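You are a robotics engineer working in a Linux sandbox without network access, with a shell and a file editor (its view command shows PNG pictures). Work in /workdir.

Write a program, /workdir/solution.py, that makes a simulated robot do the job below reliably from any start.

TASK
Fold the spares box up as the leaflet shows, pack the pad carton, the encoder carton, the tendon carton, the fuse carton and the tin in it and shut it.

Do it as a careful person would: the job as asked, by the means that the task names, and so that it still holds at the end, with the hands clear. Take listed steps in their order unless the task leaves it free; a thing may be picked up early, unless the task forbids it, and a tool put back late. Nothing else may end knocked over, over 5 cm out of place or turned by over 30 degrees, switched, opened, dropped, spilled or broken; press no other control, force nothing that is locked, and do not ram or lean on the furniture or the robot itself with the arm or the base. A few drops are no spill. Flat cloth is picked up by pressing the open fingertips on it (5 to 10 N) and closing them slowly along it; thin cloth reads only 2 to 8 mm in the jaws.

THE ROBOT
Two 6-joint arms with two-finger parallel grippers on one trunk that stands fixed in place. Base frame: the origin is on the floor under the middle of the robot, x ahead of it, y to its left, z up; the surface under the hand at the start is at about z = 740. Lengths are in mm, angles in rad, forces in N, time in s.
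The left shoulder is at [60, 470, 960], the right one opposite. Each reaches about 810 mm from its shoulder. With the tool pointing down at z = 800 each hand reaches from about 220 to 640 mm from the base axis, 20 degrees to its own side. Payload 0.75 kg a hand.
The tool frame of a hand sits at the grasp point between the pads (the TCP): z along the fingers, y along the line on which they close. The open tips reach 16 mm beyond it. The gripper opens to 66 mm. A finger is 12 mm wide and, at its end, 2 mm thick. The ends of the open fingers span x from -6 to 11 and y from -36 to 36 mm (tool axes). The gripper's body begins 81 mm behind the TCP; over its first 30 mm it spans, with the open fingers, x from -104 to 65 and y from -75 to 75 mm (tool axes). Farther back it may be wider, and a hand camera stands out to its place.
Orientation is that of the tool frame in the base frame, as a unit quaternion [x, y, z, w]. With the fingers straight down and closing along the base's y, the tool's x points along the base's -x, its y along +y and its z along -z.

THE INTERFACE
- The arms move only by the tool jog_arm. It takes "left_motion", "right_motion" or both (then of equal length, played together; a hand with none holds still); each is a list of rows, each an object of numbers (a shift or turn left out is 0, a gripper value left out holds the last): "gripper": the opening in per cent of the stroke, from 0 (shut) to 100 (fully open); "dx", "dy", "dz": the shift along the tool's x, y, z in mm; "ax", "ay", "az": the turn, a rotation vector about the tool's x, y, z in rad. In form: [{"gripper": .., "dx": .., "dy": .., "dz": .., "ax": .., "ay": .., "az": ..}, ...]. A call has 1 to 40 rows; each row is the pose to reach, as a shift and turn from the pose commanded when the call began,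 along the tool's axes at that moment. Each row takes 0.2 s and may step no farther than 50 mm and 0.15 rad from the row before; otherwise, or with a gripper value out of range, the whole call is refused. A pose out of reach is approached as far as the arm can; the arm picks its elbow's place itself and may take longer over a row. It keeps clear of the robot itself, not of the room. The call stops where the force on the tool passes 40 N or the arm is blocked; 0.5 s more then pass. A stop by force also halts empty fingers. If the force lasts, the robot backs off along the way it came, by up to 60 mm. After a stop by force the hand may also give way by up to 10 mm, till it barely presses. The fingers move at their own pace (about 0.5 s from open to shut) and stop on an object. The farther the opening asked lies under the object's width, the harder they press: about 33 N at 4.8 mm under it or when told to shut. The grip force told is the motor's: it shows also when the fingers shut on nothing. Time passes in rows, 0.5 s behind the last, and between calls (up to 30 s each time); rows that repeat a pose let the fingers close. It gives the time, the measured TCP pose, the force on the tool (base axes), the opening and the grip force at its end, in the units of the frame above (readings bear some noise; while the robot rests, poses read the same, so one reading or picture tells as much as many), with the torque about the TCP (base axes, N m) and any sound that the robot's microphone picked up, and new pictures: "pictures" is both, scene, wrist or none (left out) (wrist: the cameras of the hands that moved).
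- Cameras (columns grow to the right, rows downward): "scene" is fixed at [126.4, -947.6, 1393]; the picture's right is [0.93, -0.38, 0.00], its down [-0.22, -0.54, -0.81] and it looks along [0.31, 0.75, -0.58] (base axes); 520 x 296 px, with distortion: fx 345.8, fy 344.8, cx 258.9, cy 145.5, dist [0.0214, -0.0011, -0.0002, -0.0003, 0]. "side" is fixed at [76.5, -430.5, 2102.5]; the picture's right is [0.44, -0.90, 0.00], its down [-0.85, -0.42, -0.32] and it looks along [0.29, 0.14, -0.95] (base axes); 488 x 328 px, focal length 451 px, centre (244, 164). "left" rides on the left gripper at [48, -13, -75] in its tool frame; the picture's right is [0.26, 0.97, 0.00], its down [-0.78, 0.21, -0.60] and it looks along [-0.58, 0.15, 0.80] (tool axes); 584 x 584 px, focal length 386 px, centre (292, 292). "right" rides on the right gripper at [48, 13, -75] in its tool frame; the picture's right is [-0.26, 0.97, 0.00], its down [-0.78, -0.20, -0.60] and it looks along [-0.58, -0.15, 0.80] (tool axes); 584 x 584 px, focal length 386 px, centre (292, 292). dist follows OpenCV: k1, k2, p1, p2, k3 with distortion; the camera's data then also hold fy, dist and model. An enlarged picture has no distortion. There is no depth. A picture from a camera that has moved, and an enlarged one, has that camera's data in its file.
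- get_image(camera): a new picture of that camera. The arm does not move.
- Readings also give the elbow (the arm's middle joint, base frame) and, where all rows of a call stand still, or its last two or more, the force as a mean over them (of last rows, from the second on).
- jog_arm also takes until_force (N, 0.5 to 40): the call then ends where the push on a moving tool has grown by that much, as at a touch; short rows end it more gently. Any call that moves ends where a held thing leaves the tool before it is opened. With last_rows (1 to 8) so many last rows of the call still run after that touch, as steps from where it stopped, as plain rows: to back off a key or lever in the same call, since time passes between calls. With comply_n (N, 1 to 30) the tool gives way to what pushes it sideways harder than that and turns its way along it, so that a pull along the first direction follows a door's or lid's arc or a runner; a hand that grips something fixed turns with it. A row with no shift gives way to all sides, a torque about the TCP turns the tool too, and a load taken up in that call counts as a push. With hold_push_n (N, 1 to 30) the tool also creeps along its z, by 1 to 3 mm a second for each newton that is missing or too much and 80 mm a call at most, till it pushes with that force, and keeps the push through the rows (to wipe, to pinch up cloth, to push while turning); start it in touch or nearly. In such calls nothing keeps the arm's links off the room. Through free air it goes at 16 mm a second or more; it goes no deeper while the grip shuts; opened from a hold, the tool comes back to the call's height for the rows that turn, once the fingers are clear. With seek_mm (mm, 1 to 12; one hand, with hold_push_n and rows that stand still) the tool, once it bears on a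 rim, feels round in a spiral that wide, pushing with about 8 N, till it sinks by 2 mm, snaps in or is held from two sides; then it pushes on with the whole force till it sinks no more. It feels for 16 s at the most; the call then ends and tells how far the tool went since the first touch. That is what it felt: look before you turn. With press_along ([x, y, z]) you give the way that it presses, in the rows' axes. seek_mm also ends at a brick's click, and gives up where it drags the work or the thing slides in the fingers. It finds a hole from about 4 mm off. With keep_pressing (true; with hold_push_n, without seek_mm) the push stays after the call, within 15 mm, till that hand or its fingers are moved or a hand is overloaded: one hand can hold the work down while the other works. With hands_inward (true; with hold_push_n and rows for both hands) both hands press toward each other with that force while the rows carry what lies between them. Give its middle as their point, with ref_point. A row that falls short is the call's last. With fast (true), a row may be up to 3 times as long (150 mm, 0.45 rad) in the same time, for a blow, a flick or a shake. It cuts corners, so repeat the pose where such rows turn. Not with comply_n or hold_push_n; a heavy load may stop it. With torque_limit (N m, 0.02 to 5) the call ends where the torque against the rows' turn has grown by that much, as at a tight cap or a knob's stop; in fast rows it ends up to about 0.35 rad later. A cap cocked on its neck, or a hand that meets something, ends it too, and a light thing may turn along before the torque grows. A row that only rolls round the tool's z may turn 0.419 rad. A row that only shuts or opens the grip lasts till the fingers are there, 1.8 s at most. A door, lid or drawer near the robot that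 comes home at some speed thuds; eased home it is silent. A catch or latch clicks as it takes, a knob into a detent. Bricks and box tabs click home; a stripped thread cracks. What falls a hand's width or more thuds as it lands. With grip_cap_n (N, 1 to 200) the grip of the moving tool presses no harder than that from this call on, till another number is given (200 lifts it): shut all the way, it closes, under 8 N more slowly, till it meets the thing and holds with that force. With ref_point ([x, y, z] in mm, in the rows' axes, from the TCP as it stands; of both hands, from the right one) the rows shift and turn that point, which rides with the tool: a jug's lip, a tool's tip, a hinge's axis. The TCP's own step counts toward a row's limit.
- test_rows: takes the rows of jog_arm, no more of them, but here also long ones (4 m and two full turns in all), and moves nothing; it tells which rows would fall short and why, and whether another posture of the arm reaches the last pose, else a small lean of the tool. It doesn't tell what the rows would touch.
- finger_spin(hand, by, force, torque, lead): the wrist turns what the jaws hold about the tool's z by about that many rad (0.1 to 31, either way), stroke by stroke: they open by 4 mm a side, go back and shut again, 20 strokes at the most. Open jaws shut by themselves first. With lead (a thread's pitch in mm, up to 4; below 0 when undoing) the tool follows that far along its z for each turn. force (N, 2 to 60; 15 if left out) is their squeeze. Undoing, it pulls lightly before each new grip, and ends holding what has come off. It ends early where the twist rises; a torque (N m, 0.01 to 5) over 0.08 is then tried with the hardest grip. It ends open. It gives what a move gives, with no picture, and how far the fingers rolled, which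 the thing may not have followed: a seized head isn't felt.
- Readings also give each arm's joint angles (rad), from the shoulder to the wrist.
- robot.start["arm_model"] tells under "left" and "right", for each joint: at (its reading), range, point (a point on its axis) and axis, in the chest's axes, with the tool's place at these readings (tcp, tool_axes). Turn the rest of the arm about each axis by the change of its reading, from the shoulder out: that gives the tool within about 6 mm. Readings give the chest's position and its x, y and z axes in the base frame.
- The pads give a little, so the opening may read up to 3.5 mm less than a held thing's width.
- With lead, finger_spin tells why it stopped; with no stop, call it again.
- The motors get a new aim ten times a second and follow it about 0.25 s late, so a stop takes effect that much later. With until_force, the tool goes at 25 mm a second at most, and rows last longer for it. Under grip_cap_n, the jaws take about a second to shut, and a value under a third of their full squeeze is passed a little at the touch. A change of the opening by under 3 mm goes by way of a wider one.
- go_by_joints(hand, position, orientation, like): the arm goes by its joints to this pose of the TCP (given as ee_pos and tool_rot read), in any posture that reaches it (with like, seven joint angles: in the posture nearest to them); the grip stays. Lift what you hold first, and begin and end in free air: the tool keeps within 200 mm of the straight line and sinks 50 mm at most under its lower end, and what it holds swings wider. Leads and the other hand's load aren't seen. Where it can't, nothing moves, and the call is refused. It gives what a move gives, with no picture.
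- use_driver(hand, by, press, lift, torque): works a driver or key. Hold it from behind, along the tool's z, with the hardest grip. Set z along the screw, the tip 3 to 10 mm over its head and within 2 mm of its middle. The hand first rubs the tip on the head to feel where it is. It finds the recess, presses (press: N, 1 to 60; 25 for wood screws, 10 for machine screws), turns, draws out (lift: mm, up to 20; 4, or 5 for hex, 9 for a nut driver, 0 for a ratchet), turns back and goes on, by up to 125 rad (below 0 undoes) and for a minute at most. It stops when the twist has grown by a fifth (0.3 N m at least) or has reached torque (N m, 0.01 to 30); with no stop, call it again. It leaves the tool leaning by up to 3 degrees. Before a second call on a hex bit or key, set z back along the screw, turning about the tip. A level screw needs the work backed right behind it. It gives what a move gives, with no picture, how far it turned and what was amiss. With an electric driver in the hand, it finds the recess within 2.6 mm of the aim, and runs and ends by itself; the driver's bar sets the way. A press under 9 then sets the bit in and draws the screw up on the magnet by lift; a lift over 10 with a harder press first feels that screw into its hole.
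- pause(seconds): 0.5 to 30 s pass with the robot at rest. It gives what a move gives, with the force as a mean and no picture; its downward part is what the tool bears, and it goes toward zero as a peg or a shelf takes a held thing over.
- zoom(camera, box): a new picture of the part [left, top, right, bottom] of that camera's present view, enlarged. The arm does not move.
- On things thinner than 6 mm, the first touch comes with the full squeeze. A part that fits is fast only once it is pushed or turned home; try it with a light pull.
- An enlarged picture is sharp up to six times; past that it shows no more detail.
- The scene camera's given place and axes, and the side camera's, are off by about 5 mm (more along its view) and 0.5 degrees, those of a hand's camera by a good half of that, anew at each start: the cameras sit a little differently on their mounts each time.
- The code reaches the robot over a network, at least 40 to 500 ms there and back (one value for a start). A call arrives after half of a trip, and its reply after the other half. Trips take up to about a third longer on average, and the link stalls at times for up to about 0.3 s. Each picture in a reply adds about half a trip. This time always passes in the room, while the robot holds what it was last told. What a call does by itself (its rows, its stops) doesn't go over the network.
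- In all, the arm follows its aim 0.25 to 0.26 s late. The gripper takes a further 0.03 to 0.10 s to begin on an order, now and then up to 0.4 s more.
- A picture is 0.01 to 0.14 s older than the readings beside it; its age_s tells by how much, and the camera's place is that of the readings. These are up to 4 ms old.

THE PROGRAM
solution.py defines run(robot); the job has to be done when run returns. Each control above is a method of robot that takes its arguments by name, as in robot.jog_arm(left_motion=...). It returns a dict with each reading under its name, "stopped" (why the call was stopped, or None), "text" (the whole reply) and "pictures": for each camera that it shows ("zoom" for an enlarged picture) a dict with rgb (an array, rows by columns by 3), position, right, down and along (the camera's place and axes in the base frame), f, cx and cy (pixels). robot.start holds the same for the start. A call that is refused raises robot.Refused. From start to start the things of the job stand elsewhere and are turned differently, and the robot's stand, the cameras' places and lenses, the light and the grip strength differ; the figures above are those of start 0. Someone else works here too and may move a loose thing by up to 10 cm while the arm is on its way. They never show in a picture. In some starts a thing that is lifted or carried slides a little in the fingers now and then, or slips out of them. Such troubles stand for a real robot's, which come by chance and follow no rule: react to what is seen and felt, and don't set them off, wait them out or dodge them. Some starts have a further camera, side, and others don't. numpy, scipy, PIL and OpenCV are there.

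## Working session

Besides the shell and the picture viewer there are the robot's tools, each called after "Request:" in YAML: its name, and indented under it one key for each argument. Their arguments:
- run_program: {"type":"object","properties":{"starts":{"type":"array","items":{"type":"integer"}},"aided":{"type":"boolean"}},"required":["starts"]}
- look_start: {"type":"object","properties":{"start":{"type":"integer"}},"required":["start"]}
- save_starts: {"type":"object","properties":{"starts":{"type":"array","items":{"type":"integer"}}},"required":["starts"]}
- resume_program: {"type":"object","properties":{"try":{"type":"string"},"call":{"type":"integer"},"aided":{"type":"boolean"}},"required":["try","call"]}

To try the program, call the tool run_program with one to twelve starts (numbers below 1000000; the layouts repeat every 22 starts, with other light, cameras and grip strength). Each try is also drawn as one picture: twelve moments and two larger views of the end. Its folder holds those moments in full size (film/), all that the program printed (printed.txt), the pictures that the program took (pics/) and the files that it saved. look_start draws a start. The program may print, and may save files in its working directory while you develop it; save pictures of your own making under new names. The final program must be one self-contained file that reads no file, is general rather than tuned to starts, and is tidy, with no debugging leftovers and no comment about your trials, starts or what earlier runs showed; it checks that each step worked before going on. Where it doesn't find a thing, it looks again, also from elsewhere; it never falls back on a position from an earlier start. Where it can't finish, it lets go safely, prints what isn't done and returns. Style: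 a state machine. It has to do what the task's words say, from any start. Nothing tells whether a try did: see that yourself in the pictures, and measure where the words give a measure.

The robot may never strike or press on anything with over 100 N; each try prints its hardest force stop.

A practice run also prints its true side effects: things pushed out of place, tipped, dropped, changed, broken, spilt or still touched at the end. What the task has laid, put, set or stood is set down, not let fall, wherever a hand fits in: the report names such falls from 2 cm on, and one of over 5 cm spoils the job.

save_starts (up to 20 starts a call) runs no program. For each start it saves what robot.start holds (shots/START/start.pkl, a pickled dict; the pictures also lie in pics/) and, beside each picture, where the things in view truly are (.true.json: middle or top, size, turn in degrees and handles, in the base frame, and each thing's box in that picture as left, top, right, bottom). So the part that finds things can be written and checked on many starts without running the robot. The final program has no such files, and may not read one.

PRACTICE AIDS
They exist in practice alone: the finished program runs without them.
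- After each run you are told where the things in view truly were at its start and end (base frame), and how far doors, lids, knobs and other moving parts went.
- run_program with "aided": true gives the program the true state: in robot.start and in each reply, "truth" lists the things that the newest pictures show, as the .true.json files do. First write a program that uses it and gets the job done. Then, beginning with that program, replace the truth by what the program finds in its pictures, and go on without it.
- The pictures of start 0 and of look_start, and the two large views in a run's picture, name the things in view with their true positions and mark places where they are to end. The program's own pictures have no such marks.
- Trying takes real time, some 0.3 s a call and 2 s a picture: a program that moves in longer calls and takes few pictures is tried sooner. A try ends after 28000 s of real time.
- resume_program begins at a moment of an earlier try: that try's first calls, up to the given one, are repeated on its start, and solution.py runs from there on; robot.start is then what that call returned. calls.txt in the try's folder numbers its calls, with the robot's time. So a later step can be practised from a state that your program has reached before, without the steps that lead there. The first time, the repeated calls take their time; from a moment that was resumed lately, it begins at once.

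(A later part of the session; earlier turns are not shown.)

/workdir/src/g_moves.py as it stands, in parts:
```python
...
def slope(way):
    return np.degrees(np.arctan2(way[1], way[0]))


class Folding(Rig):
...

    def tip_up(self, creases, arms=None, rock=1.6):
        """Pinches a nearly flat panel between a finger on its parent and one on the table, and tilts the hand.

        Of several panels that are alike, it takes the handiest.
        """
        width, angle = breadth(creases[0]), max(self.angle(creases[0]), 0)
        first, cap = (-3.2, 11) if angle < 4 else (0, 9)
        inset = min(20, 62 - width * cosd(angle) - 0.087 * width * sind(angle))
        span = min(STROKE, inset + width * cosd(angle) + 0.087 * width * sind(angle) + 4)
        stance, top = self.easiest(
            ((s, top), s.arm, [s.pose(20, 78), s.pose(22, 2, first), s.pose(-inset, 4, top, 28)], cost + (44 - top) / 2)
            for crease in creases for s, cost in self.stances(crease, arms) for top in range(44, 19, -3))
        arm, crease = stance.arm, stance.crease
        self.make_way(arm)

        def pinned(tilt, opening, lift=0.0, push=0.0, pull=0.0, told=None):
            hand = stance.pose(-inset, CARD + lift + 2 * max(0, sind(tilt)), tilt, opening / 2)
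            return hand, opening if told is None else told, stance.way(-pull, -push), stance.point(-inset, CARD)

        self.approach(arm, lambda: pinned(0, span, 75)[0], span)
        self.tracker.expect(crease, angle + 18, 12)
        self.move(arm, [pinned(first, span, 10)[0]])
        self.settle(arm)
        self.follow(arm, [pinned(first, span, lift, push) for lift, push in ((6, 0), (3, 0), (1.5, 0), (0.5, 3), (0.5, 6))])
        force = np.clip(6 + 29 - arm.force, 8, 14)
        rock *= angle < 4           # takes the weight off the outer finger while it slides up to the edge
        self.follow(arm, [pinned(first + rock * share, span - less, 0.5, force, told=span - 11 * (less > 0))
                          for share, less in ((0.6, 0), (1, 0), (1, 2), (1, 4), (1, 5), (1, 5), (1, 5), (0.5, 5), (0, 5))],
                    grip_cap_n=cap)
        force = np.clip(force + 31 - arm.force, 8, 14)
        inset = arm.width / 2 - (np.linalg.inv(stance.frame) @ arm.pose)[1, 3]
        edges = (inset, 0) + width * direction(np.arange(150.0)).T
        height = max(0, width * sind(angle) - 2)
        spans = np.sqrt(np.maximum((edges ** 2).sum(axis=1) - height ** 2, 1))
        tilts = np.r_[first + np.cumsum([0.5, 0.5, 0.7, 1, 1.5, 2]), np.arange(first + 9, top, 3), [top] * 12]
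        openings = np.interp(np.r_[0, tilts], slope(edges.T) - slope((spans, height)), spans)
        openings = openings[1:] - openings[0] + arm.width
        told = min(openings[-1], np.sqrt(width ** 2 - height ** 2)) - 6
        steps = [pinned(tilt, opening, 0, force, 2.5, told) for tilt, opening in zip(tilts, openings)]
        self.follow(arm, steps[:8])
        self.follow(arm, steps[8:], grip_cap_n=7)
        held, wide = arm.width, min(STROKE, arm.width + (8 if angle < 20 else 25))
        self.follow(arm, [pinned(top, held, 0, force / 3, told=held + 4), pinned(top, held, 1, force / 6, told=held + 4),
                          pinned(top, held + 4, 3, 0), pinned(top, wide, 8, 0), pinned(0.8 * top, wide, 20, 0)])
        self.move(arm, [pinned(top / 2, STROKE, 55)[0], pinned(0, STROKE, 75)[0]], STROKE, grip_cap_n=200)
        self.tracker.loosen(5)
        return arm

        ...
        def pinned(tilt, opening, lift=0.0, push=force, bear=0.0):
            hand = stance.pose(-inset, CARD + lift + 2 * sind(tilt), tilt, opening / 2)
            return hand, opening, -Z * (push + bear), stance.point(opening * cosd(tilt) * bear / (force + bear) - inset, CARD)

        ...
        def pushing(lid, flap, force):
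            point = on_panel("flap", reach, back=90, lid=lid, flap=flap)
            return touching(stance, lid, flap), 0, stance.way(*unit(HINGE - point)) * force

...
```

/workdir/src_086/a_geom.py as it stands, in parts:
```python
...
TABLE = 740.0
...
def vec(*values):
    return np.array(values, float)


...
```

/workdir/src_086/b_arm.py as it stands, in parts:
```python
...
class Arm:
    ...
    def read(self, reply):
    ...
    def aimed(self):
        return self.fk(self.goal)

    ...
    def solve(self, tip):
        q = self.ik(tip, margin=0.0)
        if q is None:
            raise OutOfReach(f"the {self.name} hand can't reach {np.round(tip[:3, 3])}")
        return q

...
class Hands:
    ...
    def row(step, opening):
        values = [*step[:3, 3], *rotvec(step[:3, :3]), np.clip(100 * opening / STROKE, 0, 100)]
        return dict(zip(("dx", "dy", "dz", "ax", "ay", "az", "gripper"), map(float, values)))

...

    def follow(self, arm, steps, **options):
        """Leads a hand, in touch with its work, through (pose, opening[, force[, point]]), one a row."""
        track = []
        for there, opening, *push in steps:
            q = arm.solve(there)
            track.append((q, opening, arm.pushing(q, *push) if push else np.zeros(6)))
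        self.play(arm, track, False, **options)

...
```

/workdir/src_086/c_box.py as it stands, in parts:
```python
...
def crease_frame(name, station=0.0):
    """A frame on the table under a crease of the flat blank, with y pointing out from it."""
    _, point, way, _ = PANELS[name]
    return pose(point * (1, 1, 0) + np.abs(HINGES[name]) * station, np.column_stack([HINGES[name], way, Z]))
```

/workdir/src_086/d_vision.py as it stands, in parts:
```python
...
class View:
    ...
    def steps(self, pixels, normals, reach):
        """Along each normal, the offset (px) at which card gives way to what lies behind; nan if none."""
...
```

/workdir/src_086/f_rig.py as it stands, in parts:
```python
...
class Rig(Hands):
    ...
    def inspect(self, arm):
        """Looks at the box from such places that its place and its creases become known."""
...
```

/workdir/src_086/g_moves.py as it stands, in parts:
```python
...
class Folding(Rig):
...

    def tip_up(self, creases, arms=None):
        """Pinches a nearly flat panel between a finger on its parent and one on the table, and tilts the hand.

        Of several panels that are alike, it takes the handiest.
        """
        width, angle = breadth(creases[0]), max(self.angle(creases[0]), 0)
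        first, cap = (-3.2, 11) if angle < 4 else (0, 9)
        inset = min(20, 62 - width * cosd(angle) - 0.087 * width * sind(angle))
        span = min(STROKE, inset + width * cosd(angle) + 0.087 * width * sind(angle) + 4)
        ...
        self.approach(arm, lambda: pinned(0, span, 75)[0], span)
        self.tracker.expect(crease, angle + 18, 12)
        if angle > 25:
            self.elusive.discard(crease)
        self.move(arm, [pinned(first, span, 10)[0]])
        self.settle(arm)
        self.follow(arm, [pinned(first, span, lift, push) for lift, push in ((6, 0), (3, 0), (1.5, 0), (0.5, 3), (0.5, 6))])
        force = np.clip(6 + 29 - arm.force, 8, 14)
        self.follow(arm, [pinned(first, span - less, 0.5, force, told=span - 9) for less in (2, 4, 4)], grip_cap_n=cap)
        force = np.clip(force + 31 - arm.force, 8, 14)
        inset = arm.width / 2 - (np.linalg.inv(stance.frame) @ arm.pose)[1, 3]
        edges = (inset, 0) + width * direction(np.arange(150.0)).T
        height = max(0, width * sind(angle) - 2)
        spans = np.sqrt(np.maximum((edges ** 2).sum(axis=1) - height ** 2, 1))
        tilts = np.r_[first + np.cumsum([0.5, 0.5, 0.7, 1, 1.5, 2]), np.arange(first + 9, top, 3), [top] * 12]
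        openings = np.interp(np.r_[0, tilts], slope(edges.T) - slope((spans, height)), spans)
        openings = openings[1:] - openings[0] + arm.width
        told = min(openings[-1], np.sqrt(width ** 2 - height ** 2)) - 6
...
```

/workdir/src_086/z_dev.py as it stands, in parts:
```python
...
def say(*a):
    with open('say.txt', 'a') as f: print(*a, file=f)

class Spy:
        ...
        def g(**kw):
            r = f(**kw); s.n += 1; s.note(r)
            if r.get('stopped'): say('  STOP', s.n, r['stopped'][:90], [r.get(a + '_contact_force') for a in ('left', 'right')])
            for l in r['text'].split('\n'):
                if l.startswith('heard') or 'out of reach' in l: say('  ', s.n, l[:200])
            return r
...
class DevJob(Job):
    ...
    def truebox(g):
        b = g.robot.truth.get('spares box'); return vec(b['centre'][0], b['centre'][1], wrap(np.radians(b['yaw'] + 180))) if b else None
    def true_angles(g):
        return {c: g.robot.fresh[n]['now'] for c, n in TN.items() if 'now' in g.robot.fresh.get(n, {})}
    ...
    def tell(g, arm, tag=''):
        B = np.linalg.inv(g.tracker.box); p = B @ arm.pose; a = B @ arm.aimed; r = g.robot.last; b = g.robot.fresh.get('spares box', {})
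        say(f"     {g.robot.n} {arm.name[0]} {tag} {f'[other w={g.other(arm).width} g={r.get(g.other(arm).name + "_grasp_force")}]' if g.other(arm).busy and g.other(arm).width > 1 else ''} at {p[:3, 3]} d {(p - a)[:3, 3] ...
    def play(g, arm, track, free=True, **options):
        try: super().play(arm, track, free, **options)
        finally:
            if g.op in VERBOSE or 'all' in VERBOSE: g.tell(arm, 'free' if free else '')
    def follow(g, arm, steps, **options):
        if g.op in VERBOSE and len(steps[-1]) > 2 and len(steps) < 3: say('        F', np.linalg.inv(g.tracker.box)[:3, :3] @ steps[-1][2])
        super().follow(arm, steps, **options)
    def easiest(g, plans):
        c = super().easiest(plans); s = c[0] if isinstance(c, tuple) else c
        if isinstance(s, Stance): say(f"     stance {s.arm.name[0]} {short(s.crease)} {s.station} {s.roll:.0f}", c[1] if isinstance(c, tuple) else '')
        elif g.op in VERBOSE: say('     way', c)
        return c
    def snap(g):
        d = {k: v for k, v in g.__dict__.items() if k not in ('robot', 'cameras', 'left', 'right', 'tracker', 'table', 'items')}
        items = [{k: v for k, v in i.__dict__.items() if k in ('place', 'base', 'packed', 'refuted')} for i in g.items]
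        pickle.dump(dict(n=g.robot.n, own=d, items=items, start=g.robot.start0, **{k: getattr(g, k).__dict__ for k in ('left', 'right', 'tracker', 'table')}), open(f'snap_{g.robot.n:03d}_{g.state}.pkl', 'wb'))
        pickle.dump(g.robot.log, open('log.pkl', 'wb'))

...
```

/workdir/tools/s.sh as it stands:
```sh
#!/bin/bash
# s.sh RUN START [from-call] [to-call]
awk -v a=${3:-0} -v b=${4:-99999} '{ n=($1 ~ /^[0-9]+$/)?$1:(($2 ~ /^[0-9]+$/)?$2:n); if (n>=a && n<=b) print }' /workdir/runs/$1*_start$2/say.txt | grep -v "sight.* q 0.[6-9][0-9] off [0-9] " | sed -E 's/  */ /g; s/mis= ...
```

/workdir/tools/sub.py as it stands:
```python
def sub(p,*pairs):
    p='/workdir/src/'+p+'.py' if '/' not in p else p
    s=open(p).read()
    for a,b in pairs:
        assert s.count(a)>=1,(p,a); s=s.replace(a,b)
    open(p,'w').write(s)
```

```bash
cd /workdir && python3 - <<'E'
exec(open('/workdir/tools/sub.py').read())
sub('g_moves',
('''def tip_up(self, creases, arms=None, rock=1.6):''','''def tip_up(self, creases, arms=None):'''),
('''        rock *= angle < 4           # takes the weight off the outer finger while it slides up to the edge
        self.follow(arm, [pinned(first + rock * share, span - less, 0.5, force, told=span - 11 * (less > 0))
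                          for share, less in ((0.6, 0), (1, 0), (1, 2), (1, 4), (1, 5), (1, 5), (1, 5), (0.5, 5), (0, 5))],
                    grip_cap_n=cap)
''','''        self.follow(arm, [pinned(first, span - less, 0.5, force, told=span - 9) for less in (2, 4, 4)], grip_cap_n=cap)
'''),
)
sub('z_dev',
('''        finally:
            if g.op in VERBOSE or 'all' in VERBOSE: g.tell(arm, 'free' if free else '')''','''        finally:
            if g.op in VERBOSE or 'all' in VERBOSE: g.tell(arm, 'free' if free else '')
            if g.op == 'tip_up' and 'pinch' in VERBOSE and not free and arm.aimed[2, 3] < TABLE + 30:
                F = np.linalg.inv(g.tracker.box @ crease_frame(g.st.crease)); p = F @ arm.pose; j = p[:3, 1] * np.sign(p[1, 1]); b = g.robot.fresh.get('spares box', {})
                sh = (F[:3, :3] @ vec(*(g.truebox() - g.tracker.place)[:2], 0))[1]
                say(f"     {g.robot.n} in {(p[:3, 3] - j * arm.width / 2)[1:] - (sh, 0)} out {(p[:3, 3] + j * arm.width / 2)[1:] - (sh, 0)} tilt {slope(j[1:]):.1f} moved {sh:.0f} w={arm.width}/{arm.opening:.0f} g={g.robot.last.get(arm.name + '_grasp_force')} push {g.pushed:.0f} read {F[:3, :3] @ g.robot.last[arm.name + '_contact_force']} a={g.true_angles().get(g.st.crease)}")'''),
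('''        super().follow(arm, steps, **options)''','''        g.pushed = -steps[-1][2][2] if len(steps[-1]) > 2 else 0
        super().follow(arm, steps, **options)'''),
('''        if isinstance(s, Stance): say(''','''        g.st = s
        if isinstance(s, Stance): say('''),
("if k not in ('robot', 'cameras',","if k not in ('st', 'robot', 'cameras',"),
)
E
cat > ex/a.py <<'E'
VERBOSE=('pinch',)
def experiment(g):
    for c in (('wing',-1),('wing',1),('wing',-1),'flap'):
        g.tip_up([c]); g.inspect(g.right)
E
./b ex/a.py 086_start87 366
```

```text
2419 lines
```

Request:
resume_program:
  try: "086_start87"
  call: 366
  aided: true

```text
start 87: the program ran to its end; ended at 890 s after 52 calls; force stops 0; side effects: none; picture: runs/089_start87/film.png
truly, at the start (base frame, mm): spares box middle [421.0, -54.0, 741.0], turned 150.0 degrees; pad carton middle [509.0, 250.0, 749.0], turned -7.0 degrees; spares box inside top [420.0, -56.0, 743.0], turned 150.0 degrees; encoder carton middle [423.0, 240.0, 750.0], turned -114.0 degrees; tendon carton middle [493.0, 115.0, 752.0], turned -100.0 degrees; fuse carton middle [317.0, 209.0, 749.0], turned -127.0 degrees; tin middle [648.0, 145.0, 749.0], turned -83.0 degrees; spares box back wall middle [365.0, -152.0, 741.0], turned to 0.0 degrees (shut 90.0, open 0.0); spares box right back ear middle [272.0, -99.0, 741.0], turned to 0.0 degrees (shut 90.0, open 0.0); spares box right side middle [327.0, -1.0, 741.0], turned to -0.0 degrees (shut 90.0, open 0.0); spares box lid middle [312.0, -245.0, 741.0], turned to 0.0 degrees (shut 90.0, open 0.0); spares box right lid wing middle [227.0, -200.0, 741.0], turned to 0.0 degrees (shut 90.0, open 0.0); spares box left back ear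 middle [458.0, -204.0, 741.0], turned to 0.0 degrees (shut 90.0, open 0.0); spares box left side middle [514.0, -107.0, 741.0], turned to -0.0 degrees (shut 90.0, open 0.0); spares box front wall middle [476.0, 43.0, 741.0], turned to -0.0 degrees (shut 90.0, open 0.0); spares box right front ear middle [383.0, 96.0, 741.0], turned to -0.0 degrees (shut 90.0, open 0.0)
truly, at the end (base frame, mm): spares box middle [381.0, -48.0, 742.0], turned 178.0 degrees; pad carton middle [509.0, 250.0, 749.0], turned -7.0 degrees; spares box inside top [381.0, -49.0, 743.0], turned 178.0 degrees; encoder carton middle [423.0, 240.0, 750.0], turned -114.0 degrees; tendon carton middle [601.0, 248.0, 749.0], turned -21.0 degrees; fuse carton middle [317.0, 209.0, 749.0], turned -127.0 degrees; tin middle [648.0, 145.0, 749.0], turned -83.0 degrees; spares box lid flap middle [373.0, -369.0, 746.0], turned to 11.5 degrees (shut 90.0, open 0.0); spares box right lid wing middle [279.0, -268.0, 742.0], turned to 0.3 degrees (shut 90.0, open 0.0); spares box lid middle [375.0, -267.0, 741.0], turned to 0.0 degrees (shut 90.0, open 0.0); spares box left lid wing middle [472.0, -273.0, 745.0], turned to 10.6 degrees (shut 90.0, open 0.0); tennis ball middle [331.0, -589.0, 777.0], turned -50.0 degrees; spares box back wall middle [378.0, -160.0, 742.0], turned to -0.1 degrees (shut 90.0, open 0.0); spares box right back ear middle [325.0, -132.0, 768.0], turned to 85.3 degrees (shut 90.0, open 0.0); small white tray middle [331.0, -589.0, 751.0], turned -50.0 degrees; spares box left back ear middle [433.0, -135.0, 768.0], turned to 85.6 degrees (shut 90.0, open 0.0)
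truly, parts that move: spares box back wall turns from 90 (shut) to 0 (open) degrees: 0 at the start, -0.1 to 0 on the way, -0.1 at the end; spares box right back ear turns from 90 (shut) to 0 (open) degrees: 0 at the start, 0 to 85.3 on the way, 85.3 at the end; spares box right side turns from 90 (shut) to 0 (open) degrees: -0 at the start, -0 to 88.7 on the way, 88.6 at the end; spares box lid turns from 90 (shut) to 0 (open) degrees: 0 at the start, 0 to 0.1 on the way, 0 at the end; spares box right lid wing turns from 90 (shut) to 0 (open) degrees: 0 at the start, 0 to 0.3 on the way, 0.3 at the end; spares box left back ear turns from 90 (shut) to 0 (open) degrees: 0 at the start, 0 to 85.6 on the way, 85.6 at the end; spares box left side turns from 90 (shut) to 0 (open) degrees: -0 at the start, -0 to 88.8 on the way, 88.7 at the end; spares box front wall turns from 90 (shut) to 0 (open) degrees: -0 at the start, -0 to 89.7 on the way, 89.7 at the end
```

```bash
cd /workdir; W=220 tools/s.sh 089 87 | sed 's/s+=89 s-=89 //; s/front=90 rim=78 inner=102//' | head -70
```

```text
366 t=776 lid_flaps tip_up [('wing', -1)]
 stance r w- -215 0 44
 368 look r box [386.4 -40.7 -1.2] err [-0.6 0.3 -0.2]  s+=89 s-=90(89)
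 371 in [-19.3 4.] out [45.9 0.1] tilt -3.5 moved -1 w=65.4/66 g=0 push 6 read [3.7 -2.8 14.8] a=0.2
 372 in [-11.9 2.9] out [45.5 -0.] tilt -2.9 moved -1 w=57.5/57 g=0.3 push 14 read [7.7 -0.6 29.2] a=0.2
 373 in [-10.6 3.1] out [32.1 9.1] tilt 8 moved 2 w=43.2/38 g=0.1 push 14 read [-0.7 3.2 19.4] a=0.2
 374 in [-11.7 4.2] out [14.5 29.1] tilt 43.5 moved 4 w=36.1/38 g=0.1 push 14 read [-1.3 7.2 15.] a=0.3
 378 look r box [385.2 -41.9 -1.2] err [0.2 1.1 -0.2]  s+=89 s-=90(89)
378 t=803 lid_flaps tip_up [('wing', 1)]
 stance r w+ -225 3 41
 380 look r mis=[10] box [385.7 -41.6 -1.2] err [0.7 1.4 -0.2]  s+=89 s-=90
 385 in [-16.2 3.4] out [49.3 0.1] tilt -2.9 moved -1 w=65.6/66 g=0 push 6 read [-0.3 3.7 13.9] a=0.5
 386 in [-13.9 2.6] out [43.2 0.1] tilt -2.6 moved 0 w=57.2/57 g=1.9 push 14 read [-5.7 11.7 21.3] a=0.6
 387 in [-14. 2.8] out [41.8 11.1] tilt 8.5 moved 0 w=56.4/38 g=9.4 push 14 read [-7.5 14.8 23.2] a=15.6
 388 in [-14.2 3.7] out [13.1 26.7] tilt 40.1 moved 0 w=35.7/38 g=0 push 14 read [-1.1 1.8 20.5] a=10.6
 392 look r mis=[11] box [385. -41.4 -1.2] err [-1. 1.6 -0.2]  s+=89 w+=9(11) s-=90
392 t=834 lid_flaps tip_up [('wing', -1)]
 stance r w- -215 0 44
 394 look r box [385.3 -42.3 -1.2] err [-0.7 0.7 -0.2]  s+=89 w+=9(11) s-=90
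 399 in [-19.2 3.8] out [46.1 0.1] tilt -3.3 moved -1 w=65.4/66 g=0.1 push 6 read [5.8 -6.2 11.6] a=0.3
 400 in [-12.8 2.7] out [45.2 -0.] tilt -2.7 moved 0 w=58.1/57 g=2.4 push 14 read [4.9 -1.2 26.1] a=0.3
 401 in [-12.2 3.] out [28.4 8.8] tilt 8.1 moved 4 w=41/38 g=0.8 push 14 read [0.8 -0.2 16.7] a=0.2
 402 in [-12.5 4.] out [14.1 29.2] tilt 43.3 moved 5 w=36.6/38 g=0.2 push 14 read [-2.6 7.5 12.6] a=0.2
 406 look r box [381.8 -43.6 -1.3] err [-1.2 0.4 -0.3]  s+=89 w+=10 s-=90
406 t=863 lid_flaps tip_up ['flap']
 stance r flap 0 3 44
 408 look r box [382.8 -44. -1.4] err [-0.2 0. -0.4]  s+=89 w+=10 s-=90
 411 in [-17.9 3.6] out [47.8 -0.1] tilt -3.2 moved 0 w=65.8/66 g=0.1 push 6 read [-3.9 -1.7 17.6] a=0.3
 412 in [-10.9 2.7] out [46.7 -0.1] tilt -2.8 moved 1 w=57.7/57 g=1.6 push 14 read [-1.7 4.6 25.] a=0.3
 413 in [-10.5 2.9] out [40.7 9.9] tilt 7.8 moved 3 w=51.6/37 g=8.9 push 14 read [1.2 4.6 20.7] a=13.3
 414 in [-10.5 3.9] out [15.9 28.8] tilt 43.4 moved 5 w=36.3/37 g=0 push 14 read [0.1 4.1 14.7] a=11.5
 418 look r box [380.9 -47.1 -1.5] err [-0.1 0.9 0.5]  flap=12 s+=89 w+=10 s-=90
END 418 lid_flaps t=889 real=110 cpu=5 box [380.9 -47.1 -1.5] err [-0.1 0.9 0.5]  flap=12 s+=89 w+=10 s-=90
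```

```bash
cd /workdir && python3 - <<'E'
exec(open('/workdir/tools/sub.py').read())
sub('g_moves',
('''(-3.2, 11) if''','''(-2.6, 11) if'''),
('''told=span - 9) for less in (2, 4, 4)], grip_cap_n=cap)''','''told=span - 13) for less in (2, 4, 4, 4)], grip_cap_n=cap)'''),
)
E
cat > ex/a.py <<'E'
VERBOSE=('pinch',)
def experiment(g):
    for c in (('wing',-1),('wing',1),'flap'):
        g.tip_up([c]); g.inspect(g.right)
E
./b ex/a.py 086_start87 366
```

```text
2419 lines
```

Request:
resume_program:
  try: "086_start87"
  call: 366
  aided: true

```text
start 87: the program ran to its end; ended at 862 s after 40 calls; force stops 0; side effects: none; picture: runs/090_start87/film.png
truly, at the start (base frame, mm): spares box middle [421.0, -54.0, 741.0], turned 150.0 degrees; pad carton middle [509.0, 250.0, 749.0], turned -7.0 degrees; spares box inside top [420.0, -56.0, 743.0], turned 150.0 degrees; encoder carton middle [423.0, 240.0, 750.0], turned -114.0 degrees; tendon carton middle [493.0, 115.0, 752.0], turned -100.0 degrees; fuse carton middle [317.0, 209.0, 749.0], turned -127.0 degrees; tin middle [648.0, 145.0, 749.0], turned -83.0 degrees; spares box back wall middle [365.0, -152.0, 741.0], turned to 0.0 degrees (shut 90.0, open 0.0); spares box right back ear middle [272.0, -99.0, 741.0], turned to 0.0 degrees (shut 90.0, open 0.0); spares box right side middle [327.0, -1.0, 741.0], turned to -0.0 degrees (shut 90.0, open 0.0); spares box lid middle [312.0, -245.0, 741.0], turned to 0.0 degrees (shut 90.0, open 0.0); spares box right lid wing middle [227.0, -200.0, 741.0], turned to 0.0 degrees (shut 90.0, open 0.0); spares box left back ear middle [458.0, -204.0, 741.0], turned to 0.0 degrees (shut 90.0, open 0.0); spares box left side middle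 [514.0, -107.0, 741.0], turned to -0.0 degrees (shut 90.0, open 0.0); spares box front wall middle [476.0, 43.0, 741.0], turned to -0.0 degrees (shut 90.0, open 0.0); spares box right front ear middle [383.0, 96.0, 741.0], turned to -0.0 degrees (shut 90.0, open 0.0)
truly, at the end (base frame, mm): spares box middle [386.0, -40.0, 742.0], turned 179.0 degrees; pad carton middle [509.0, 250.0, 749.0], turned -7.0 degrees; spares box inside top [386.0, -42.0, 743.0], turned 179.0 degrees; encoder carton middle [423.0, 240.0, 750.0], turned -114.0 degrees; tendon carton middle [601.0, 248.0, 749.0], turned -21.0 degrees; fuse carton middle [317.0, 209.0, 749.0], turned -127.0 degrees; tin middle [648.0, 145.0, 749.0], turned -83.0 degrees; spares box lid flap middle [378.0, -360.0, 751.0], turned to 26.7 degrees (shut 90.0, open 0.0); spares box right lid wing middle [284.0, -260.0, 742.0], turned to 0.5 degrees (shut 90.0, open 0.0); spares box lid middle [381.0, -260.0, 741.0], turned to 0.0 degrees (shut 90.0, open 0.0); spares box left lid wing middle [475.0, -265.0, 752.0], turned to 31.4 degrees (shut 90.0, open 0.0); tennis ball middle [331.0, -589.0, 777.0], turned -50.0 degrees; spares box back wall middle [384.0, -153.0, 742.0], turned to -0.0 degrees (shut 90.0, open 0.0); spares box right back ear middle [331.0, -125.0, 768.0], turned to 85.3 degrees (shut 90.0, open 0.0); small white tray middle [331.0, -589.0, 751.0], turned -50.0 degrees; spares box left back ear middle [438.0, -127.0, 768.0], turned to 85.6 degrees (shut 90.0, open 0.0)
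truly, parts that move: spares box back wall turns from 90 (shut) to 0 (open) degrees: 0 at the start, -0.1 to 0 on the way, -0 at the end; spares box right back ear turns from 90 (shut) to 0 (open) degrees: 0 at the start, 0 to 85.3 on the way, 85.3 at the end; spares box right side turns from 90 (shut) to 0 (open) degrees: -0 at the start, -0 to 88.7 on the way, 88.6 at the end; spares box lid turns from 90 (shut) to 0 (open) degrees: 0 at the start, 0 to 0.1 on the way, 0 at the end; spares box right lid wing turns from 90 (shut) to 0 (open) degrees: 0 at the start, 0 to 0.5 on the way, 0.5 at the end; spares box left back ear turns from 90 (shut) to 0 (open) degrees: 0 at the start, 0 to 85.6 on the way, 85.6 at the end; spares box left side turns from 90 (shut) to 0 (open) degrees: -0 at the start, -0 to 88.8 on the way, 88.7 at the end; spares box front wall turns from 90 (shut) to 0 (open) degrees: -0 at the start, -0 to 89.7 on the way, 89.7 at the end
```

```bash
cd /workdir; W=220 tools/s.sh 090 87 | grep -v look | head -70
```

```text
366 t=776 lid_flaps tip_up [('wing', -1)]
 stance r w- -215 0 44
 373 in [-17.3 2.8] out [48.6 0.1] tilt -2.3 moved -0 w=65.9/66 g=0.1 push 6 read [-1.2 1.9 13.5] a=0.2
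 374 in [-17.3 2.6] out [43.8 0.1] tilt -2.3 moved 0 w=61.1/53 g=9.5 push 14 read [1.7 -1.8 28.1] a=0.4
 375 in [-16.7 2.8] out [33.4 10.5] tilt 8.7 moved 1 w=50.7/38 g=0.8 push 14 read [-1. 2.1 20.1] a=0.4
 376 in [-15.6 4.1] out [11.5 29.7] tilt 43.3 moved 4 w=37.3/38 g=0 push 14 read [-2.2 8.2 13.7] a=0.4
382 t=808 lid_flaps tip_up [('wing', 1)]
 stance r w+ -225 3 41
 387 in [-18.1 2.8] out [47.8 -0.1] tilt -2.5 moved -0 w=66/66 g=0.1 push 6 read [-1.3 -0.3 11.7] a=0.6
 388 in [-17.7 2.6] out [43.6 0.1] tilt -2.3 moved 1 w=61.3/53 g=8.6 push 14 read [-5.8 11.1 21.] a=0.8
 389 in [-17.8 2.8] out [41.8 12.4] tilt 9.1 moved 1 w=60.4/38 g=8.3 push 14 read [-6.3 13.9 23.] a=17.4
 390 in [-18. 4.2] out [21.6 38.2] tilt 40.7 moved 1 w=52.2/38 g=4.7 push 14 read [-1.8 6.4 20.] a=62.1
394 t=833 lid_flaps tip_up ['flap']
 stance r flap 0 3 44
 399 in [-17.1 3.1] out [48.3 0.3] tilt -2.5 moved 0 w=65.5/66 g=0.1 push 6 read [-5.1 -2.6 12.8] a=0.3
 400 in [-16.6 2.7] out [42. 0.2] tilt -2.4 moved 2 w=58.7/53 g=9.3 push 14 read [-3.8 1.1 19.] a=0.3
 401 in [-16.6 3.1] out [40.4 11.7] tilt 8.6 moved 2 w=57.7/37 g=8.8 push 14 read [2.5 5.7 20.4] a=15.7
 402 in [-8.7 4.1] out [24.2 35.5] tilt 43.7 moved 2 w=45.5/37 g=4.4 push 14 read [0.1 5.8 18.5] a=54.6
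END 406 lid_flaps t=861 real=97 cpu=4 box [386.2 -39.9 -1.5] err [0.2 0.1 -0.5] front=90 rim=78 inner=102 flap=28(27) s+=89 w+=30(31) s-=89
```

```bash
cd /workdir && cat > ex/a.py <<'E'
VERBOSE=('pinch',)
def experiment(g):
    f=g.follow
    def follow(arm,steps,**o):
        if len(steps)==8:
            for s in steps:
                q0=arm.joints; f(arm,[s],**o); say('        drive',arm.drive,'eff',arm.effort*1000,'dq',(arm.joints-q0)*1000,'lag',(arm.joints-arm.goal)*1000,'x',(np.linalg.inv(g.tracker.box)@arm.pose)[1,3].round(1))
        else:
            f(arm,steps,**o); say('        drive',arm.drive,'eff',arm.effort*1000,'lag',(arm.joints-arm.goal)*1000,'x',(np.linalg.inv(g.tracker.box)@arm.pose)[1,3].round(1))
    g.follow=follow
    g.tip_up([('wing',-1)]); del g.follow
E
./b ex/a.py 086_start87 366
```

```text
2426 lines
```

Request:
resume_program:
  try: "086_start87"
  call: 366
  aided: true

```text
start 87: the program ran to its end; ended at 807 s after 19 calls; force stops 0; side effects: none; picture: runs/091_start87/film.png
truly, at the start (base frame, mm): spares box middle [421.0, -54.0, 741.0], turned 150.0 degrees; pad carton middle [509.0, 250.0, 749.0], turned -7.0 degrees; spares box inside top [420.0, -56.0, 743.0], turned 150.0 degrees; encoder carton middle [423.0, 240.0, 750.0], turned -114.0 degrees; tendon carton middle [493.0, 115.0, 752.0], turned -100.0 degrees; fuse carton middle [317.0, 209.0, 749.0], turned -127.0 degrees; tin middle [648.0, 145.0, 749.0], turned -83.0 degrees; spares box back wall middle [365.0, -152.0, 741.0], turned to 0.0 degrees (shut 90.0, open 0.0); spares box right back ear middle [272.0, -99.0, 741.0], turned to 0.0 degrees (shut 90.0, open 0.0); spares box right side middle [327.0, -1.0, 741.0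], turned to -0.0 degrees (shut 90.0, open 0.0); spares box lid middle [312.0, -245.0, 741.0], turned to 0.0 degrees (shut 90.0, open 0.0); spares box right lid wing middle [227.0, -200.0, 741.0], turned to 0.0 degrees (shut 90.0, open 0.0); spares box left back ear middle [458.0, -204.0, 741.0], turned to 0.0 degrees (shut 90.0, open 0.0); spares box left side middle [514.0, -107.0, 741.0], turned to -0.0 degrees (shut 90.0, open 0.0); spares box front wall middle [476.0, 43.0, 741.0], turned to -0.0 degrees (shut 90.0, open 0.0); spares box right front ear middle [383.0, 96.0, 741.0], turned to -0.0 degrees (shut 90.0, open 0.0)
truly, at the end (base frame, mm): spares box middle [384.0, -43.0, 742.0], turned 179.0 degrees; pad carton middle [509.0, 250.0, 749.0], turned -7.0 degrees; spares box inside top [384.0, -44.0, 743.0], turned 179.0 degrees; encoder carton middle [423.0, 240.0, 750.0], turned -114.0 degrees; tendon carton middle [601.0, 248.0, 749.0], turned -21.0 degrees; fuse carton middle [317.0, 209.0, 749.0], turned -127.0 degrees; tin middle [648.0, 145.0, 749.0], turned -83.0 degrees; spares box right lid wing middle [281.0, -263.0, 742.0], turned to 0.5 degrees (shut 90.0, open 0.0); spares box lid middle [378.0, -262.0, 741.0], turned to 0.0 degrees (shut 90.0, open 0.0); spares box right back ear middle [328.0, -127.0, 768.0], turned to 85.3 degrees (shut 90.0, open 0.0); spares box back wall middle [381.0, -155.0, 742.0], turned to -0.0 degrees (shut 90.0, open 0.0); spares box lid flap middle [375.0, -364.0, 742.0], turned to 0.3 degrees (shut 90.0, open 0.0); spares box left back ear middle [435.0, -130.0, 768.0], turned to 85.6 degrees (shut 90.0, open 0.0); spares box left lid wing middle [475.0, -268.0, 742.0], turned to 0.7 degrees (shut 90.0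, open 0.0); spares box right side middle [302.0, -41.0, 767.0], turned to 88.6 degrees (shut 90.0, open 0.0); spares box left side middle [466.0, -45.0, 767.0], turned to 88.7 degrees (shut 90.0, open 0.0)
truly, parts that move: spares box back wall turns from 90 (shut) to 0 (open) degrees: 0 at the start, -0.1 to 0 on the way, -0 at the end; spares box right back ear turns from 90 (shut) to 0 (open) degrees: 0 at the start, 0 to 85.3 on the way, 85.3 at the end; spares box right side turns from 90 (shut) to 0 (open) degrees: -0 at the start, -0 to 88.7 on the way, 88.6 at the end; spares box lid turns from 90 (shut) to 0 (open) degrees: 0 at the start, 0 to 0.1 on the way, 0 at the end; spares box right lid wing turns from 90 (shut) to 0 (open) degrees: 0 at the start, 0 to 11.7 on the way, 0.5 at the end; spares box left back ear turns from 90 (shut) to 0 (open) degrees: 0 at the start, 0 to 85.6 on the way, 85.6 at the end; spares box left side turns from 90 (shut) to 0 (open) degrees: -0 at the start, -0 to 88.8 on the way, 88.7 at the end; spares box front wall turns from 90 (shut) to 0 (open) degrees: -0 at the start, -0 to 89.7 on the way, 89.7 at the end
```

```bash
cd /workdir; W=220 tools/s.sh 091 87 | grep -v look | head -70
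```

```text
366 t=776 lid_flaps tip_up [('wing', -1)]
 stance r w- -215 0 44
 373 in [-18.7 3.] out [46.9 0.1] tilt -2.5 moved -1 w=65.7/66 g=0 push 6 read [5.9 -5.2 14.9] a=0.2
 drive [-1. 1. -0.6 -0.9 -1. 1.] eff [0. 9.2 6.2 1.6 1.5 0.1] lag [-3.2 2.2 -5. 4.1 3.1 3.3] x -214.6
 374 in [-18.2 2.9] out [44.2 0.2] tilt -2.4 moved 1 w=62.5/53 g=8.9 push 14 read [1.4 1. 25.4] a=0.2
 drive [-1. 1. -1. -0.6 0.5 -1.] eff [0. 21.6 14.4 3.7 3.3 0.2] lag [3.5 -0.1 0.4 4.1 2.3 12.5] x -214.4
 375 in [-18.4 2.7] out [44.2 0.3] tilt -2.2 moved 1 w=62.6/38 g=8.6 push 14 read [-0.3 4.2 27.1] a=0.6
 drive [-1. 1. -1. 1. 1. -1.] eff [-7.4 19.8 9.4 0.2 -0.3 -0.7] dq [-4. -0.1 -0.2 11.7 -0. -14.5] lag [0.2 -1.1 1.1 1.8 -3.4 11.1] x -214.5
 376 in [-18.3 2.8] out [44.2 0.5] tilt -2.1 moved 1 w=62.6/38 g=8.3 push 14 read [-0.4 5.3 25.4] a=0.7
 drive [-1. 1. -1. 1. 1. -1.] eff [-7.4 19.8 9.4 0.1 -0.5 -0.8] dq [-0.3 0.2 -1. 1.8 2.3 -3.] lag [4.2 -2.3 5.1 -10.4 -10.5 24.8] x -214.5
 377 in [-17.9 2.5] out [44.7 1.2] tilt -1.2 moved 1 w=62.6/38 g=8.9 push 14 read [-1.2 5.9 23.7] a=2
 drive [-1. 1. -1. 1. 1. -1.] eff [-7.4 19.8 9.3 -0.1 -0.7 -0.8] dq [-9.4 1.1 -4.6 31.3 10.4 -37.] lag [0.6 -3.2 7.7 2.1 -13.5 10.2] x -214.7
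 378 in [-17.9 2.5] out [44.6 2.3] tilt -0.2 moved 1 w=62.5/38 g=9.5 push 14 read [-1.7 5.2 24.5] a=3.4
 drive [-1. 1. -1. 1. 1. -1.] eff [-7.4 19.8 9.2 -0.5 -1.1 -0.9] dq [-5.2 4.6 -13.4 16.1 24.8 -19.8] lag [3.8 -1.7 4.6 -6.8 -8.1 20.4] x -214.7
 379 in [-17.9 2.8] out [44.4 3.7] tilt 0.9 moved 1 w=62.3/38 g=9.1 push 14 read [-2.3 6.4 24.8] a=5.1
 drive [-1. 1. -1. 1. 1. -1.] eff [-7.4 19.8 9.1 -0.9 -1.7 -1.] dq [-10. 3. -11.5 28.5 21.5 -34.4] lag [6. -3.8 8.8 -12.1 -16.4 27.] x -214.6
 380 in [-17.9 2.9] out [44. 6.1] tilt 3 moved 1 w=62/38 g=8.6 push 14 read [-2.9 7.2 25.8] a=8.2
 drive [-1. 1. -1. 1. 1. -1.] eff [-7.4 19.8 8.9 -1.6 -2.6 -1.2] dq [-17.1 8.5 -24.1 44. 44.4 -55.3] lag [5. -3.2 6.3 -7.3 -12.5 19.8] x -214.4
 381 in [-17.8 2.7] out [43.6 8.8] tilt 5.6 moved 1 w=61.7/38 g=9.1 push 14 read [-3.9 7.4 25.2] a=11.7
 drive [-1. 1. -1. 1. 1. -1.] eff [-7.4 19.8 8.6 -2.5 -3.9 -1.5] dq [-19.9 12.8 -29.5 41.3 54.9 -54.3] lag [6.7 -3.4 8. -11.5 -15.5 22.8] x -214.7
 382 in [-17.1 2.8] out [29.5 9.8] tilt 8.5 moved 3 w=47.1/38 g=1.4 push 14 read [1.9 -1.9 17.6] a=0.5
 drive [-1. 1. -1. 1. 1. -1.] eff [-7.4 19.7 8.2 -3.5 -5.4 -1.7] dq [-34.7 21.6 -40.1 42.9 59.2 -78.4] lag [-5.8 1.8 2.4 -8.2 -19.1 -4.9] x -216
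 383 in [-16.2 4.2] out [10.8 29.6] tilt 43.3 moved 5 w=37.1/38 g=0 push 14 read [-2.1 6.2 15.6] a=0.5
 drive [-1. 1. -1. 1. 1. -1.] eff [-7.4 19.1 2.1 -12.3 -21.3 -4.1] lag [-1.5 7.7 6.3 -7.5 -23. -1.5] x -217.1
 drive [1. -1. 1. -1. -1. 1.] eff [0. 0. 0. 0. 0. 0.] lag [-0.4 -1.8 0.2 1.9 -1.4 4.] x -214.5
END 385 lid_flaps t=807 real=40 cpu=1 box [386.4 -40.7 -1.2] err [2.4 2.3 -0.2] front=90 rim=78 inner=102 s+=89 s-=90(89) w-=18~12(0)
```

```bash
cd /workdir && python3 - <<'E'
exec(open('/workdir/tools/sub.py').read())
sub('b_arm',
('''    def follow(self, arm, steps, **options):
        """Leads a hand, in touch with its work, through (pose, opening[, force[, point]]), one a row."""
        track = []
        for there, opening, *push in steps:
            q = arm.solve(there)
            track.append((q, opening, arm.pushing(q, *push) if push else np.zeros(6)))
''','''    def follow(self, arm, steps, untwisted=False, **options):
        """Leads a hand, in touch with its work, through (pose, opening[, force[, point]]), one a row.

        If `untwisted`, the wrist's roll gives in to where the work has turned it.
        """
        track, twist = [], (arm.joints - arm.goal) * (0, 0, 0, 0, 0, untwisted)
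        for there, opening, *push in steps:
            q = arm.solve(there)
            track.append((q, opening, twist + (arm.pushing(q, *push) if push else 0)))
'''))
sub('g_moves',
('''        self.follow(arm, steps[:8])
        self.follow(arm, steps[8:], grip_cap_n=7)
''','''        for part in (steps[:2], steps[2:5], steps[5:8], steps[8:11]):
            self.follow(arm, part, untwisted=True)
        self.follow(arm, steps[11:], untwisted=True, grip_cap_n=7)
'''))
E
cat > ex/a.py <<'E'
VERBOSE=('pinch',)
def experiment(g):
    f=g.follow
    def follow(arm,steps,**o):
        f(arm,steps,**o); say('        lag',(arm.joints-arm.goal)*1000,'eff5',(arm.effort[5]*1000).round())
    g.follow=follow
    for c in (('wing',-1),('wing',1),'flap'):
        g.tip_up([c]); g.inspect(g.right)
    del g.follow
E
./b ex/a.py 086_start87 366
```

```text
2428 lines
```

Request:
resume_program:
  try: "086_start87"
  call: 366
  aided: true

```text
start 87: the program ran to its end; ended at 874 s after 50 calls; force stops 0; side effects: none; picture: runs/092_start87/film.png
truly, at the start (base frame, mm): spares box middle [421.0, -54.0, 741.0], turned 150.0 degrees; pad carton middle [509.0, 250.0, 749.0], turned -7.0 degrees; spares box inside top [420.0, -56.0, 743.0], turned 150.0 degrees; encoder carton middle [423.0, 240.0, 750.0], turned -114.0 degrees; tendon carton middle [493.0, 115.0, 752.0], turned -100.0 degrees; fuse carton middle [317.0, 209.0, 749.0], turned -127.0 degrees; tin middle [648.0, 145.0, 749.0], turned -83.0 degrees; spares box back wall middle [365.0, -152.0, 741.0], turned to 0.0 degrees (shut 90.0, open 0.0); spares box right back ear middle [272.0, -99.0, 741.0], turned to 0.0 degrees (shut 90.0, open 0.0); spares box right side middle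 [327.0, -1.0, 741.0], turned to -0.0 degrees (shut 90.0, open 0.0); spares box lid middle [312.0, -245.0, 741.0], turned to 0.0 degrees (shut 90.0, open 0.0); spares box right lid wing middle [227.0, -200.0, 741.0], turned to 0.0 degrees (shut 90.0, open 0.0); spares box left back ear middle [458.0, -204.0, 741.0], turned to 0.0 degrees (shut 90.0, open 0.0); spares box left side middle [514.0, -107.0, 741.0], turned to -0.0 degrees (shut 90.0, open 0.0); spares box front wall middle [476.0, 43.0, 741.0], turned to -0.0 degrees (shut 90.0, open 0.0); spares box right front ear middle [383.0, 96.0, 741.0], turned to -0.0 degrees (shut 90.0, open 0.0)
truly, at the end (base frame, mm): spares box middle [386.0, -44.0, 742.0], turned 179.0 degrees; pad carton middle [509.0, 250.0, 749.0], turned -7.0 degrees; spares box inside top [386.0, -45.0, 743.0], turned 179.0 degrees; encoder carton middle [423.0, 240.0, 750.0], turned -114.0 degrees; tendon carton middle [601.0, 248.0, 749.0], turned -21.0 degrees; fuse carton middle [317.0, 209.0, 749.0], turned -127.0 degrees; tin middle [648.0, 145.0, 749.0], turned -83.0 degrees; spares box lid flap middle [378.0, -362.0, 752.0], turned to 30.3 degrees (shut 90.0, open 0.0); spares box right lid wing middle [284.0, -264.0, 742.0], turned to 0.5 degrees (shut 90.0, open 0.0); spares box lid middle [381.0, -263.0, 741.0], turned to 0.0 degrees (shut 90.0, open 0.0); spares box left lid wing middle [477.0, -269.0, 747.0], turned to 14.9 degrees (shut 90.0, open 0.0); tennis ball middle [331.0, -589.0, 777.0], turned -50.0 degrees; spares box back wall middle [383.0, -156.0, 742.0], turned to -0.0 degrees (shut 90.0, open 0.0); spares box right back ear middle [330.0, -128.0, 768.0], turned to 85.3 degrees (shut 90.0, open 0.0); small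 white tray middle [331.0, -589.0, 751.0], turned -50.0 degrees; spares box left back ear middle [438.0, -130.0, 768.0], turned to 85.6 degrees (shut 90.0, open 0.0)
truly, parts that move: spares box back wall turns from 90 (shut) to 0 (open) degrees: 0 at the start, -0.1 to 0 on the way, -0 at the end; spares box right back ear turns from 90 (shut) to 0 (open) degrees: 0 at the start, 0 to 85.3 on the way, 85.3 at the end; spares box right side turns from 90 (shut) to 0 (open) degrees: -0 at the start, -0 to 88.7 on the way, 88.6 at the end; spares box lid turns from 90 (shut) to 0 (open) degrees: 0 at the start, 0 to 0.1 on the way, 0 at the end; spares box right lid wing turns from 90 (shut) to 0 (open) degrees: 0 at the start, 0 to 5 on the way, 0.5 at the end; spares box left back ear turns from 90 (shut) to 0 (open) degrees: 0 at the start, 0 to 85.6 on the way, 85.6 at the end; spares box left side turns from 90 (shut) to 0 (open) degrees: -0 at the start, -0 to 88.8 on the way, 88.7 at the end; spares box front wall turns from 90 (shut) to 0 (open) degrees: -0 at the start, -0 to 89.7 on the way, 89.7 at the end
```

```bash
cd /workdir; W=220 tools/s.sh 092 87 | grep -v look | sed 's/push.*\]//' | head -70
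```

```text
366 t=776 lid_flaps tip_up [('wing', -1)]
 stance r w- -215 0 44
 373 in [-20.4 3.3] out [44.4 0.1] tilt -2.8 moved -1 w=64.9/66 g=0.1  a=0.1
 lag [-4.7 3.5 -8.7 1.8 -0.7 12.6] eff5 0
 374 in [-17.8 2.8] out [43.4 0.1] tilt -2.5 moved 0 w=61.3/53 g=9.4  a=0.2
 lag [1.3 1.5 -2.2 6.4 0.7 10.3] eff5 0
 375 in [-17.8 2.7] out [43.2 0.6] tilt -1.9 moved 0 w=61/38 g=8.8  a=0.9
 lag [3. -1.3 3. -3.2 -9.2 20.3] eff5 10
 376 in [-17.6 2.9] out [42.9 3.8] tilt 0.8 moved 0 w=60.5/38 g=9.5  a=5
 lag [5.8 -3.6 7.6 -8.3 -18. 26.4] eff5 19
 377 in [-16.4 3.] out [28.1 9.7] tilt 8.5 moved 2 w=45/38 g=0  a=0.2
 lag [-6.3 2.1 1.3 -7. -18.7 13.5] eff5 25
 378 in [-15.7 3.1] out [21.4 15.1] tilt 17.8 moved 4 w=39/38 g=0  a=0.4
 lag [-8. 7.6 -0.1 -4.5 -16.4 3.2] eff5 11
 379 in [-16. 3.9] out [10.1 28.8] tilt 43.7 moved 5 w=36/38 g=0  a=0.4
 lag [-3.8 9.1 7.9 -5.1 -19.9 -7.3] eff5 -1
 lag [-4. -3.1 2.4 0.9 -5.5 -11.2] eff5 0
385 t=812 lid_flaps tip_up [('wing', 1)]
 stance r w+ -225 3 41
 392 in [-16. 2.9] out [49.3 0.5] tilt -2.1 moved -0 w=65.4/66 g=0  a=0.6
 lag [2.3 0.1 -1.6 -4.8 -6.5 -1.1] eff5 -0
 393 in [-16. 2.7] out [43.1 0.2] tilt -2.4 moved -0 w=59.1/53 g=9.5  a=0.6
 lag [2. 1.3 -2.2 -1.6 -1.9 -0.6] eff5 -0
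 394 in [-15.9 2.7] out [43.2 0.7] tilt -1.9 moved -0 w=59.1/38 g=9.2  a=1.4
 lag [-1.2 2.2 -4.5 8.3 4.2 -9.9] eff5 0
 395 in [-15.7 2.7] out [43. 3.8] tilt 1.1 moved -0 w=58.7/38 g=8.9  a=5.6
 lag [-1. 5.1 -9.8 8.7 11.3 -12.5] eff5 -9
 396 in [-15.7 2.7] out [41.7 11.7] tilt 8.9 moved -0 w=58.1/38 g=9.1  a=16.5
 lag [-1.8 4.5 -8.6 14.8 9.4 -19.1] eff5 -11
 397 in [-15.9 3.1] out [38. 20.9] tilt 18.3 moved -0 w=56.7/38 g=9  a=29.6
 lag [3.1 1.6 -2. -0.4 2.5 -2.8] eff5 -17
 398 in [-15.8 3.7] out [11.3 26.5] tilt 40 moved -0 w=35.4/38 g=0  a=14.9
 lag [10.8 9.8 5.5 13.3 -2.6 -6.4] eff5 1
 lag [-1.6 1.1 -7.4 -21.8 6.7 10.] eff5 0
402 t=843 lid_flaps tip_up ['flap']
 stance r flap 0 3 44
 406 in [-17.8 2.8] out [48.1 0.1] tilt -2.3 moved 0 w=65.9/66 g=0  a=0.3
 lag [-1.2 -0.7 1.9 -7.1 1.4 8.1] eff5 -0
 407 in [-18.5 2.8] out [41.5 0.3] tilt -2.4 moved 2 w=60/53 g=9  a=0.3
 lag [-2. -2.3 5.1 -5.8 -0.9 6.4] eff5 -0
 408 in [-18.5 2.5] out [41.5 0.6] tilt -1.8 moved 2 w=60/37 g=9.1  a=1.1
 lag [-0.8 -3.4 7.8 5.9 -9.5 -0.8] eff5 7
 409 in [-18.4 2.8] out [41.2 4.1] tilt 1.3 moved 2 w=59.6/37 g=9.1  a=5.6
 lag [-0.9 -4.5 8.7 5.5 -10.5 0.] eff5 0
 410 in [-18.4 2.8] out [39.8 11.7] tilt 8.8 moved 2 w=58.9/37 g=8.8  a=16.2
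 lag [-2.7 -5.2 11. 7.4 -16.1 -2.7] eff5 2
 411 in [-18.4 3.1] out [36.3 21.] tilt 18.2 moved 2 w=57.5/37 g=9.4  a=29.5
 lag [0.7 -1.8 4.3 2.9 -5.1 4.3] eff5 -0
 412 in [-14.4 3.9] out [20.6 37.4] tilt 43.8 moved 2 w=48.5/37 g=4.9  a=60.3
 lag [-3.3 -1.6 11.4 -0.6 -11.9 -0.5] eff5 8
 lag [-3.4 0.5 -2.2 4.9 1.2 -0.6] eff5 0
END 416 lid_flaps t=873 real=106 cpu=5 box [385.8 -43.2 -1.5] err [-0.2 0.8 -0.5] front=90 rim=78 inner=102 flap=32 s+=89 w+=14 s-=89
```

```bash
cd /workdir && python3 - <<'E'
exec(open('/workdir/tools/sub.py').read())
sub('b_arm',
('''    def follow(self, arm, steps, untwisted=False, **options):
        """Leads a hand, in touch with its work, through (pose, opening[, force[, point]]), one a row.

        If `untwisted`, the wrist's roll gives in to where the work has turned it.
        """
        track, twist = [], (arm.joints - arm.goal) * (0, 0, 0, 0, 0, untwisted)
        for there, opening, *push in steps:
            q = arm.solve(there)
            track.append((q, opening, twist + (arm.pushing(q, *push) if push else 0)))
''','''    def follow(self, arm, steps, **options):
        """Leads a hand, in touch with its work, through (pose, opening[, force[, point]]), one a row."""
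        track = []
        for there, opening, *push in steps:
            q = arm.solve(there)
            track.append((q, opening, arm.pushing(q, *push) if push else np.zeros(6)))
'''))
sub('g_moves',
('''        for part in (steps[:2], steps[2:5], steps[5:8], steps[8:11]):
            self.follow(arm, part, untwisted=True)
        self.follow(arm, steps[11:], untwisted=True, grip_cap_n=7)
''','''        self.follow(arm, steps[:10])
        self.follow(arm, steps[10:], grip_cap_n=8)
'''),
("0, force, 2.5, told)","0, force, np.interp(tilt, (10, 25), (6, 2.5)), told)"))
E
cat > ex/a.py <<'E'
VERBOSE=('pinch',)
def experiment(g):
    for c in (('wing',-1),('wing',1),'flap'):
        g.tip_up([c]); g.inspect(g.right)
E
./b ex/a.py 086_start87 366
```

```text
2419 lines
```

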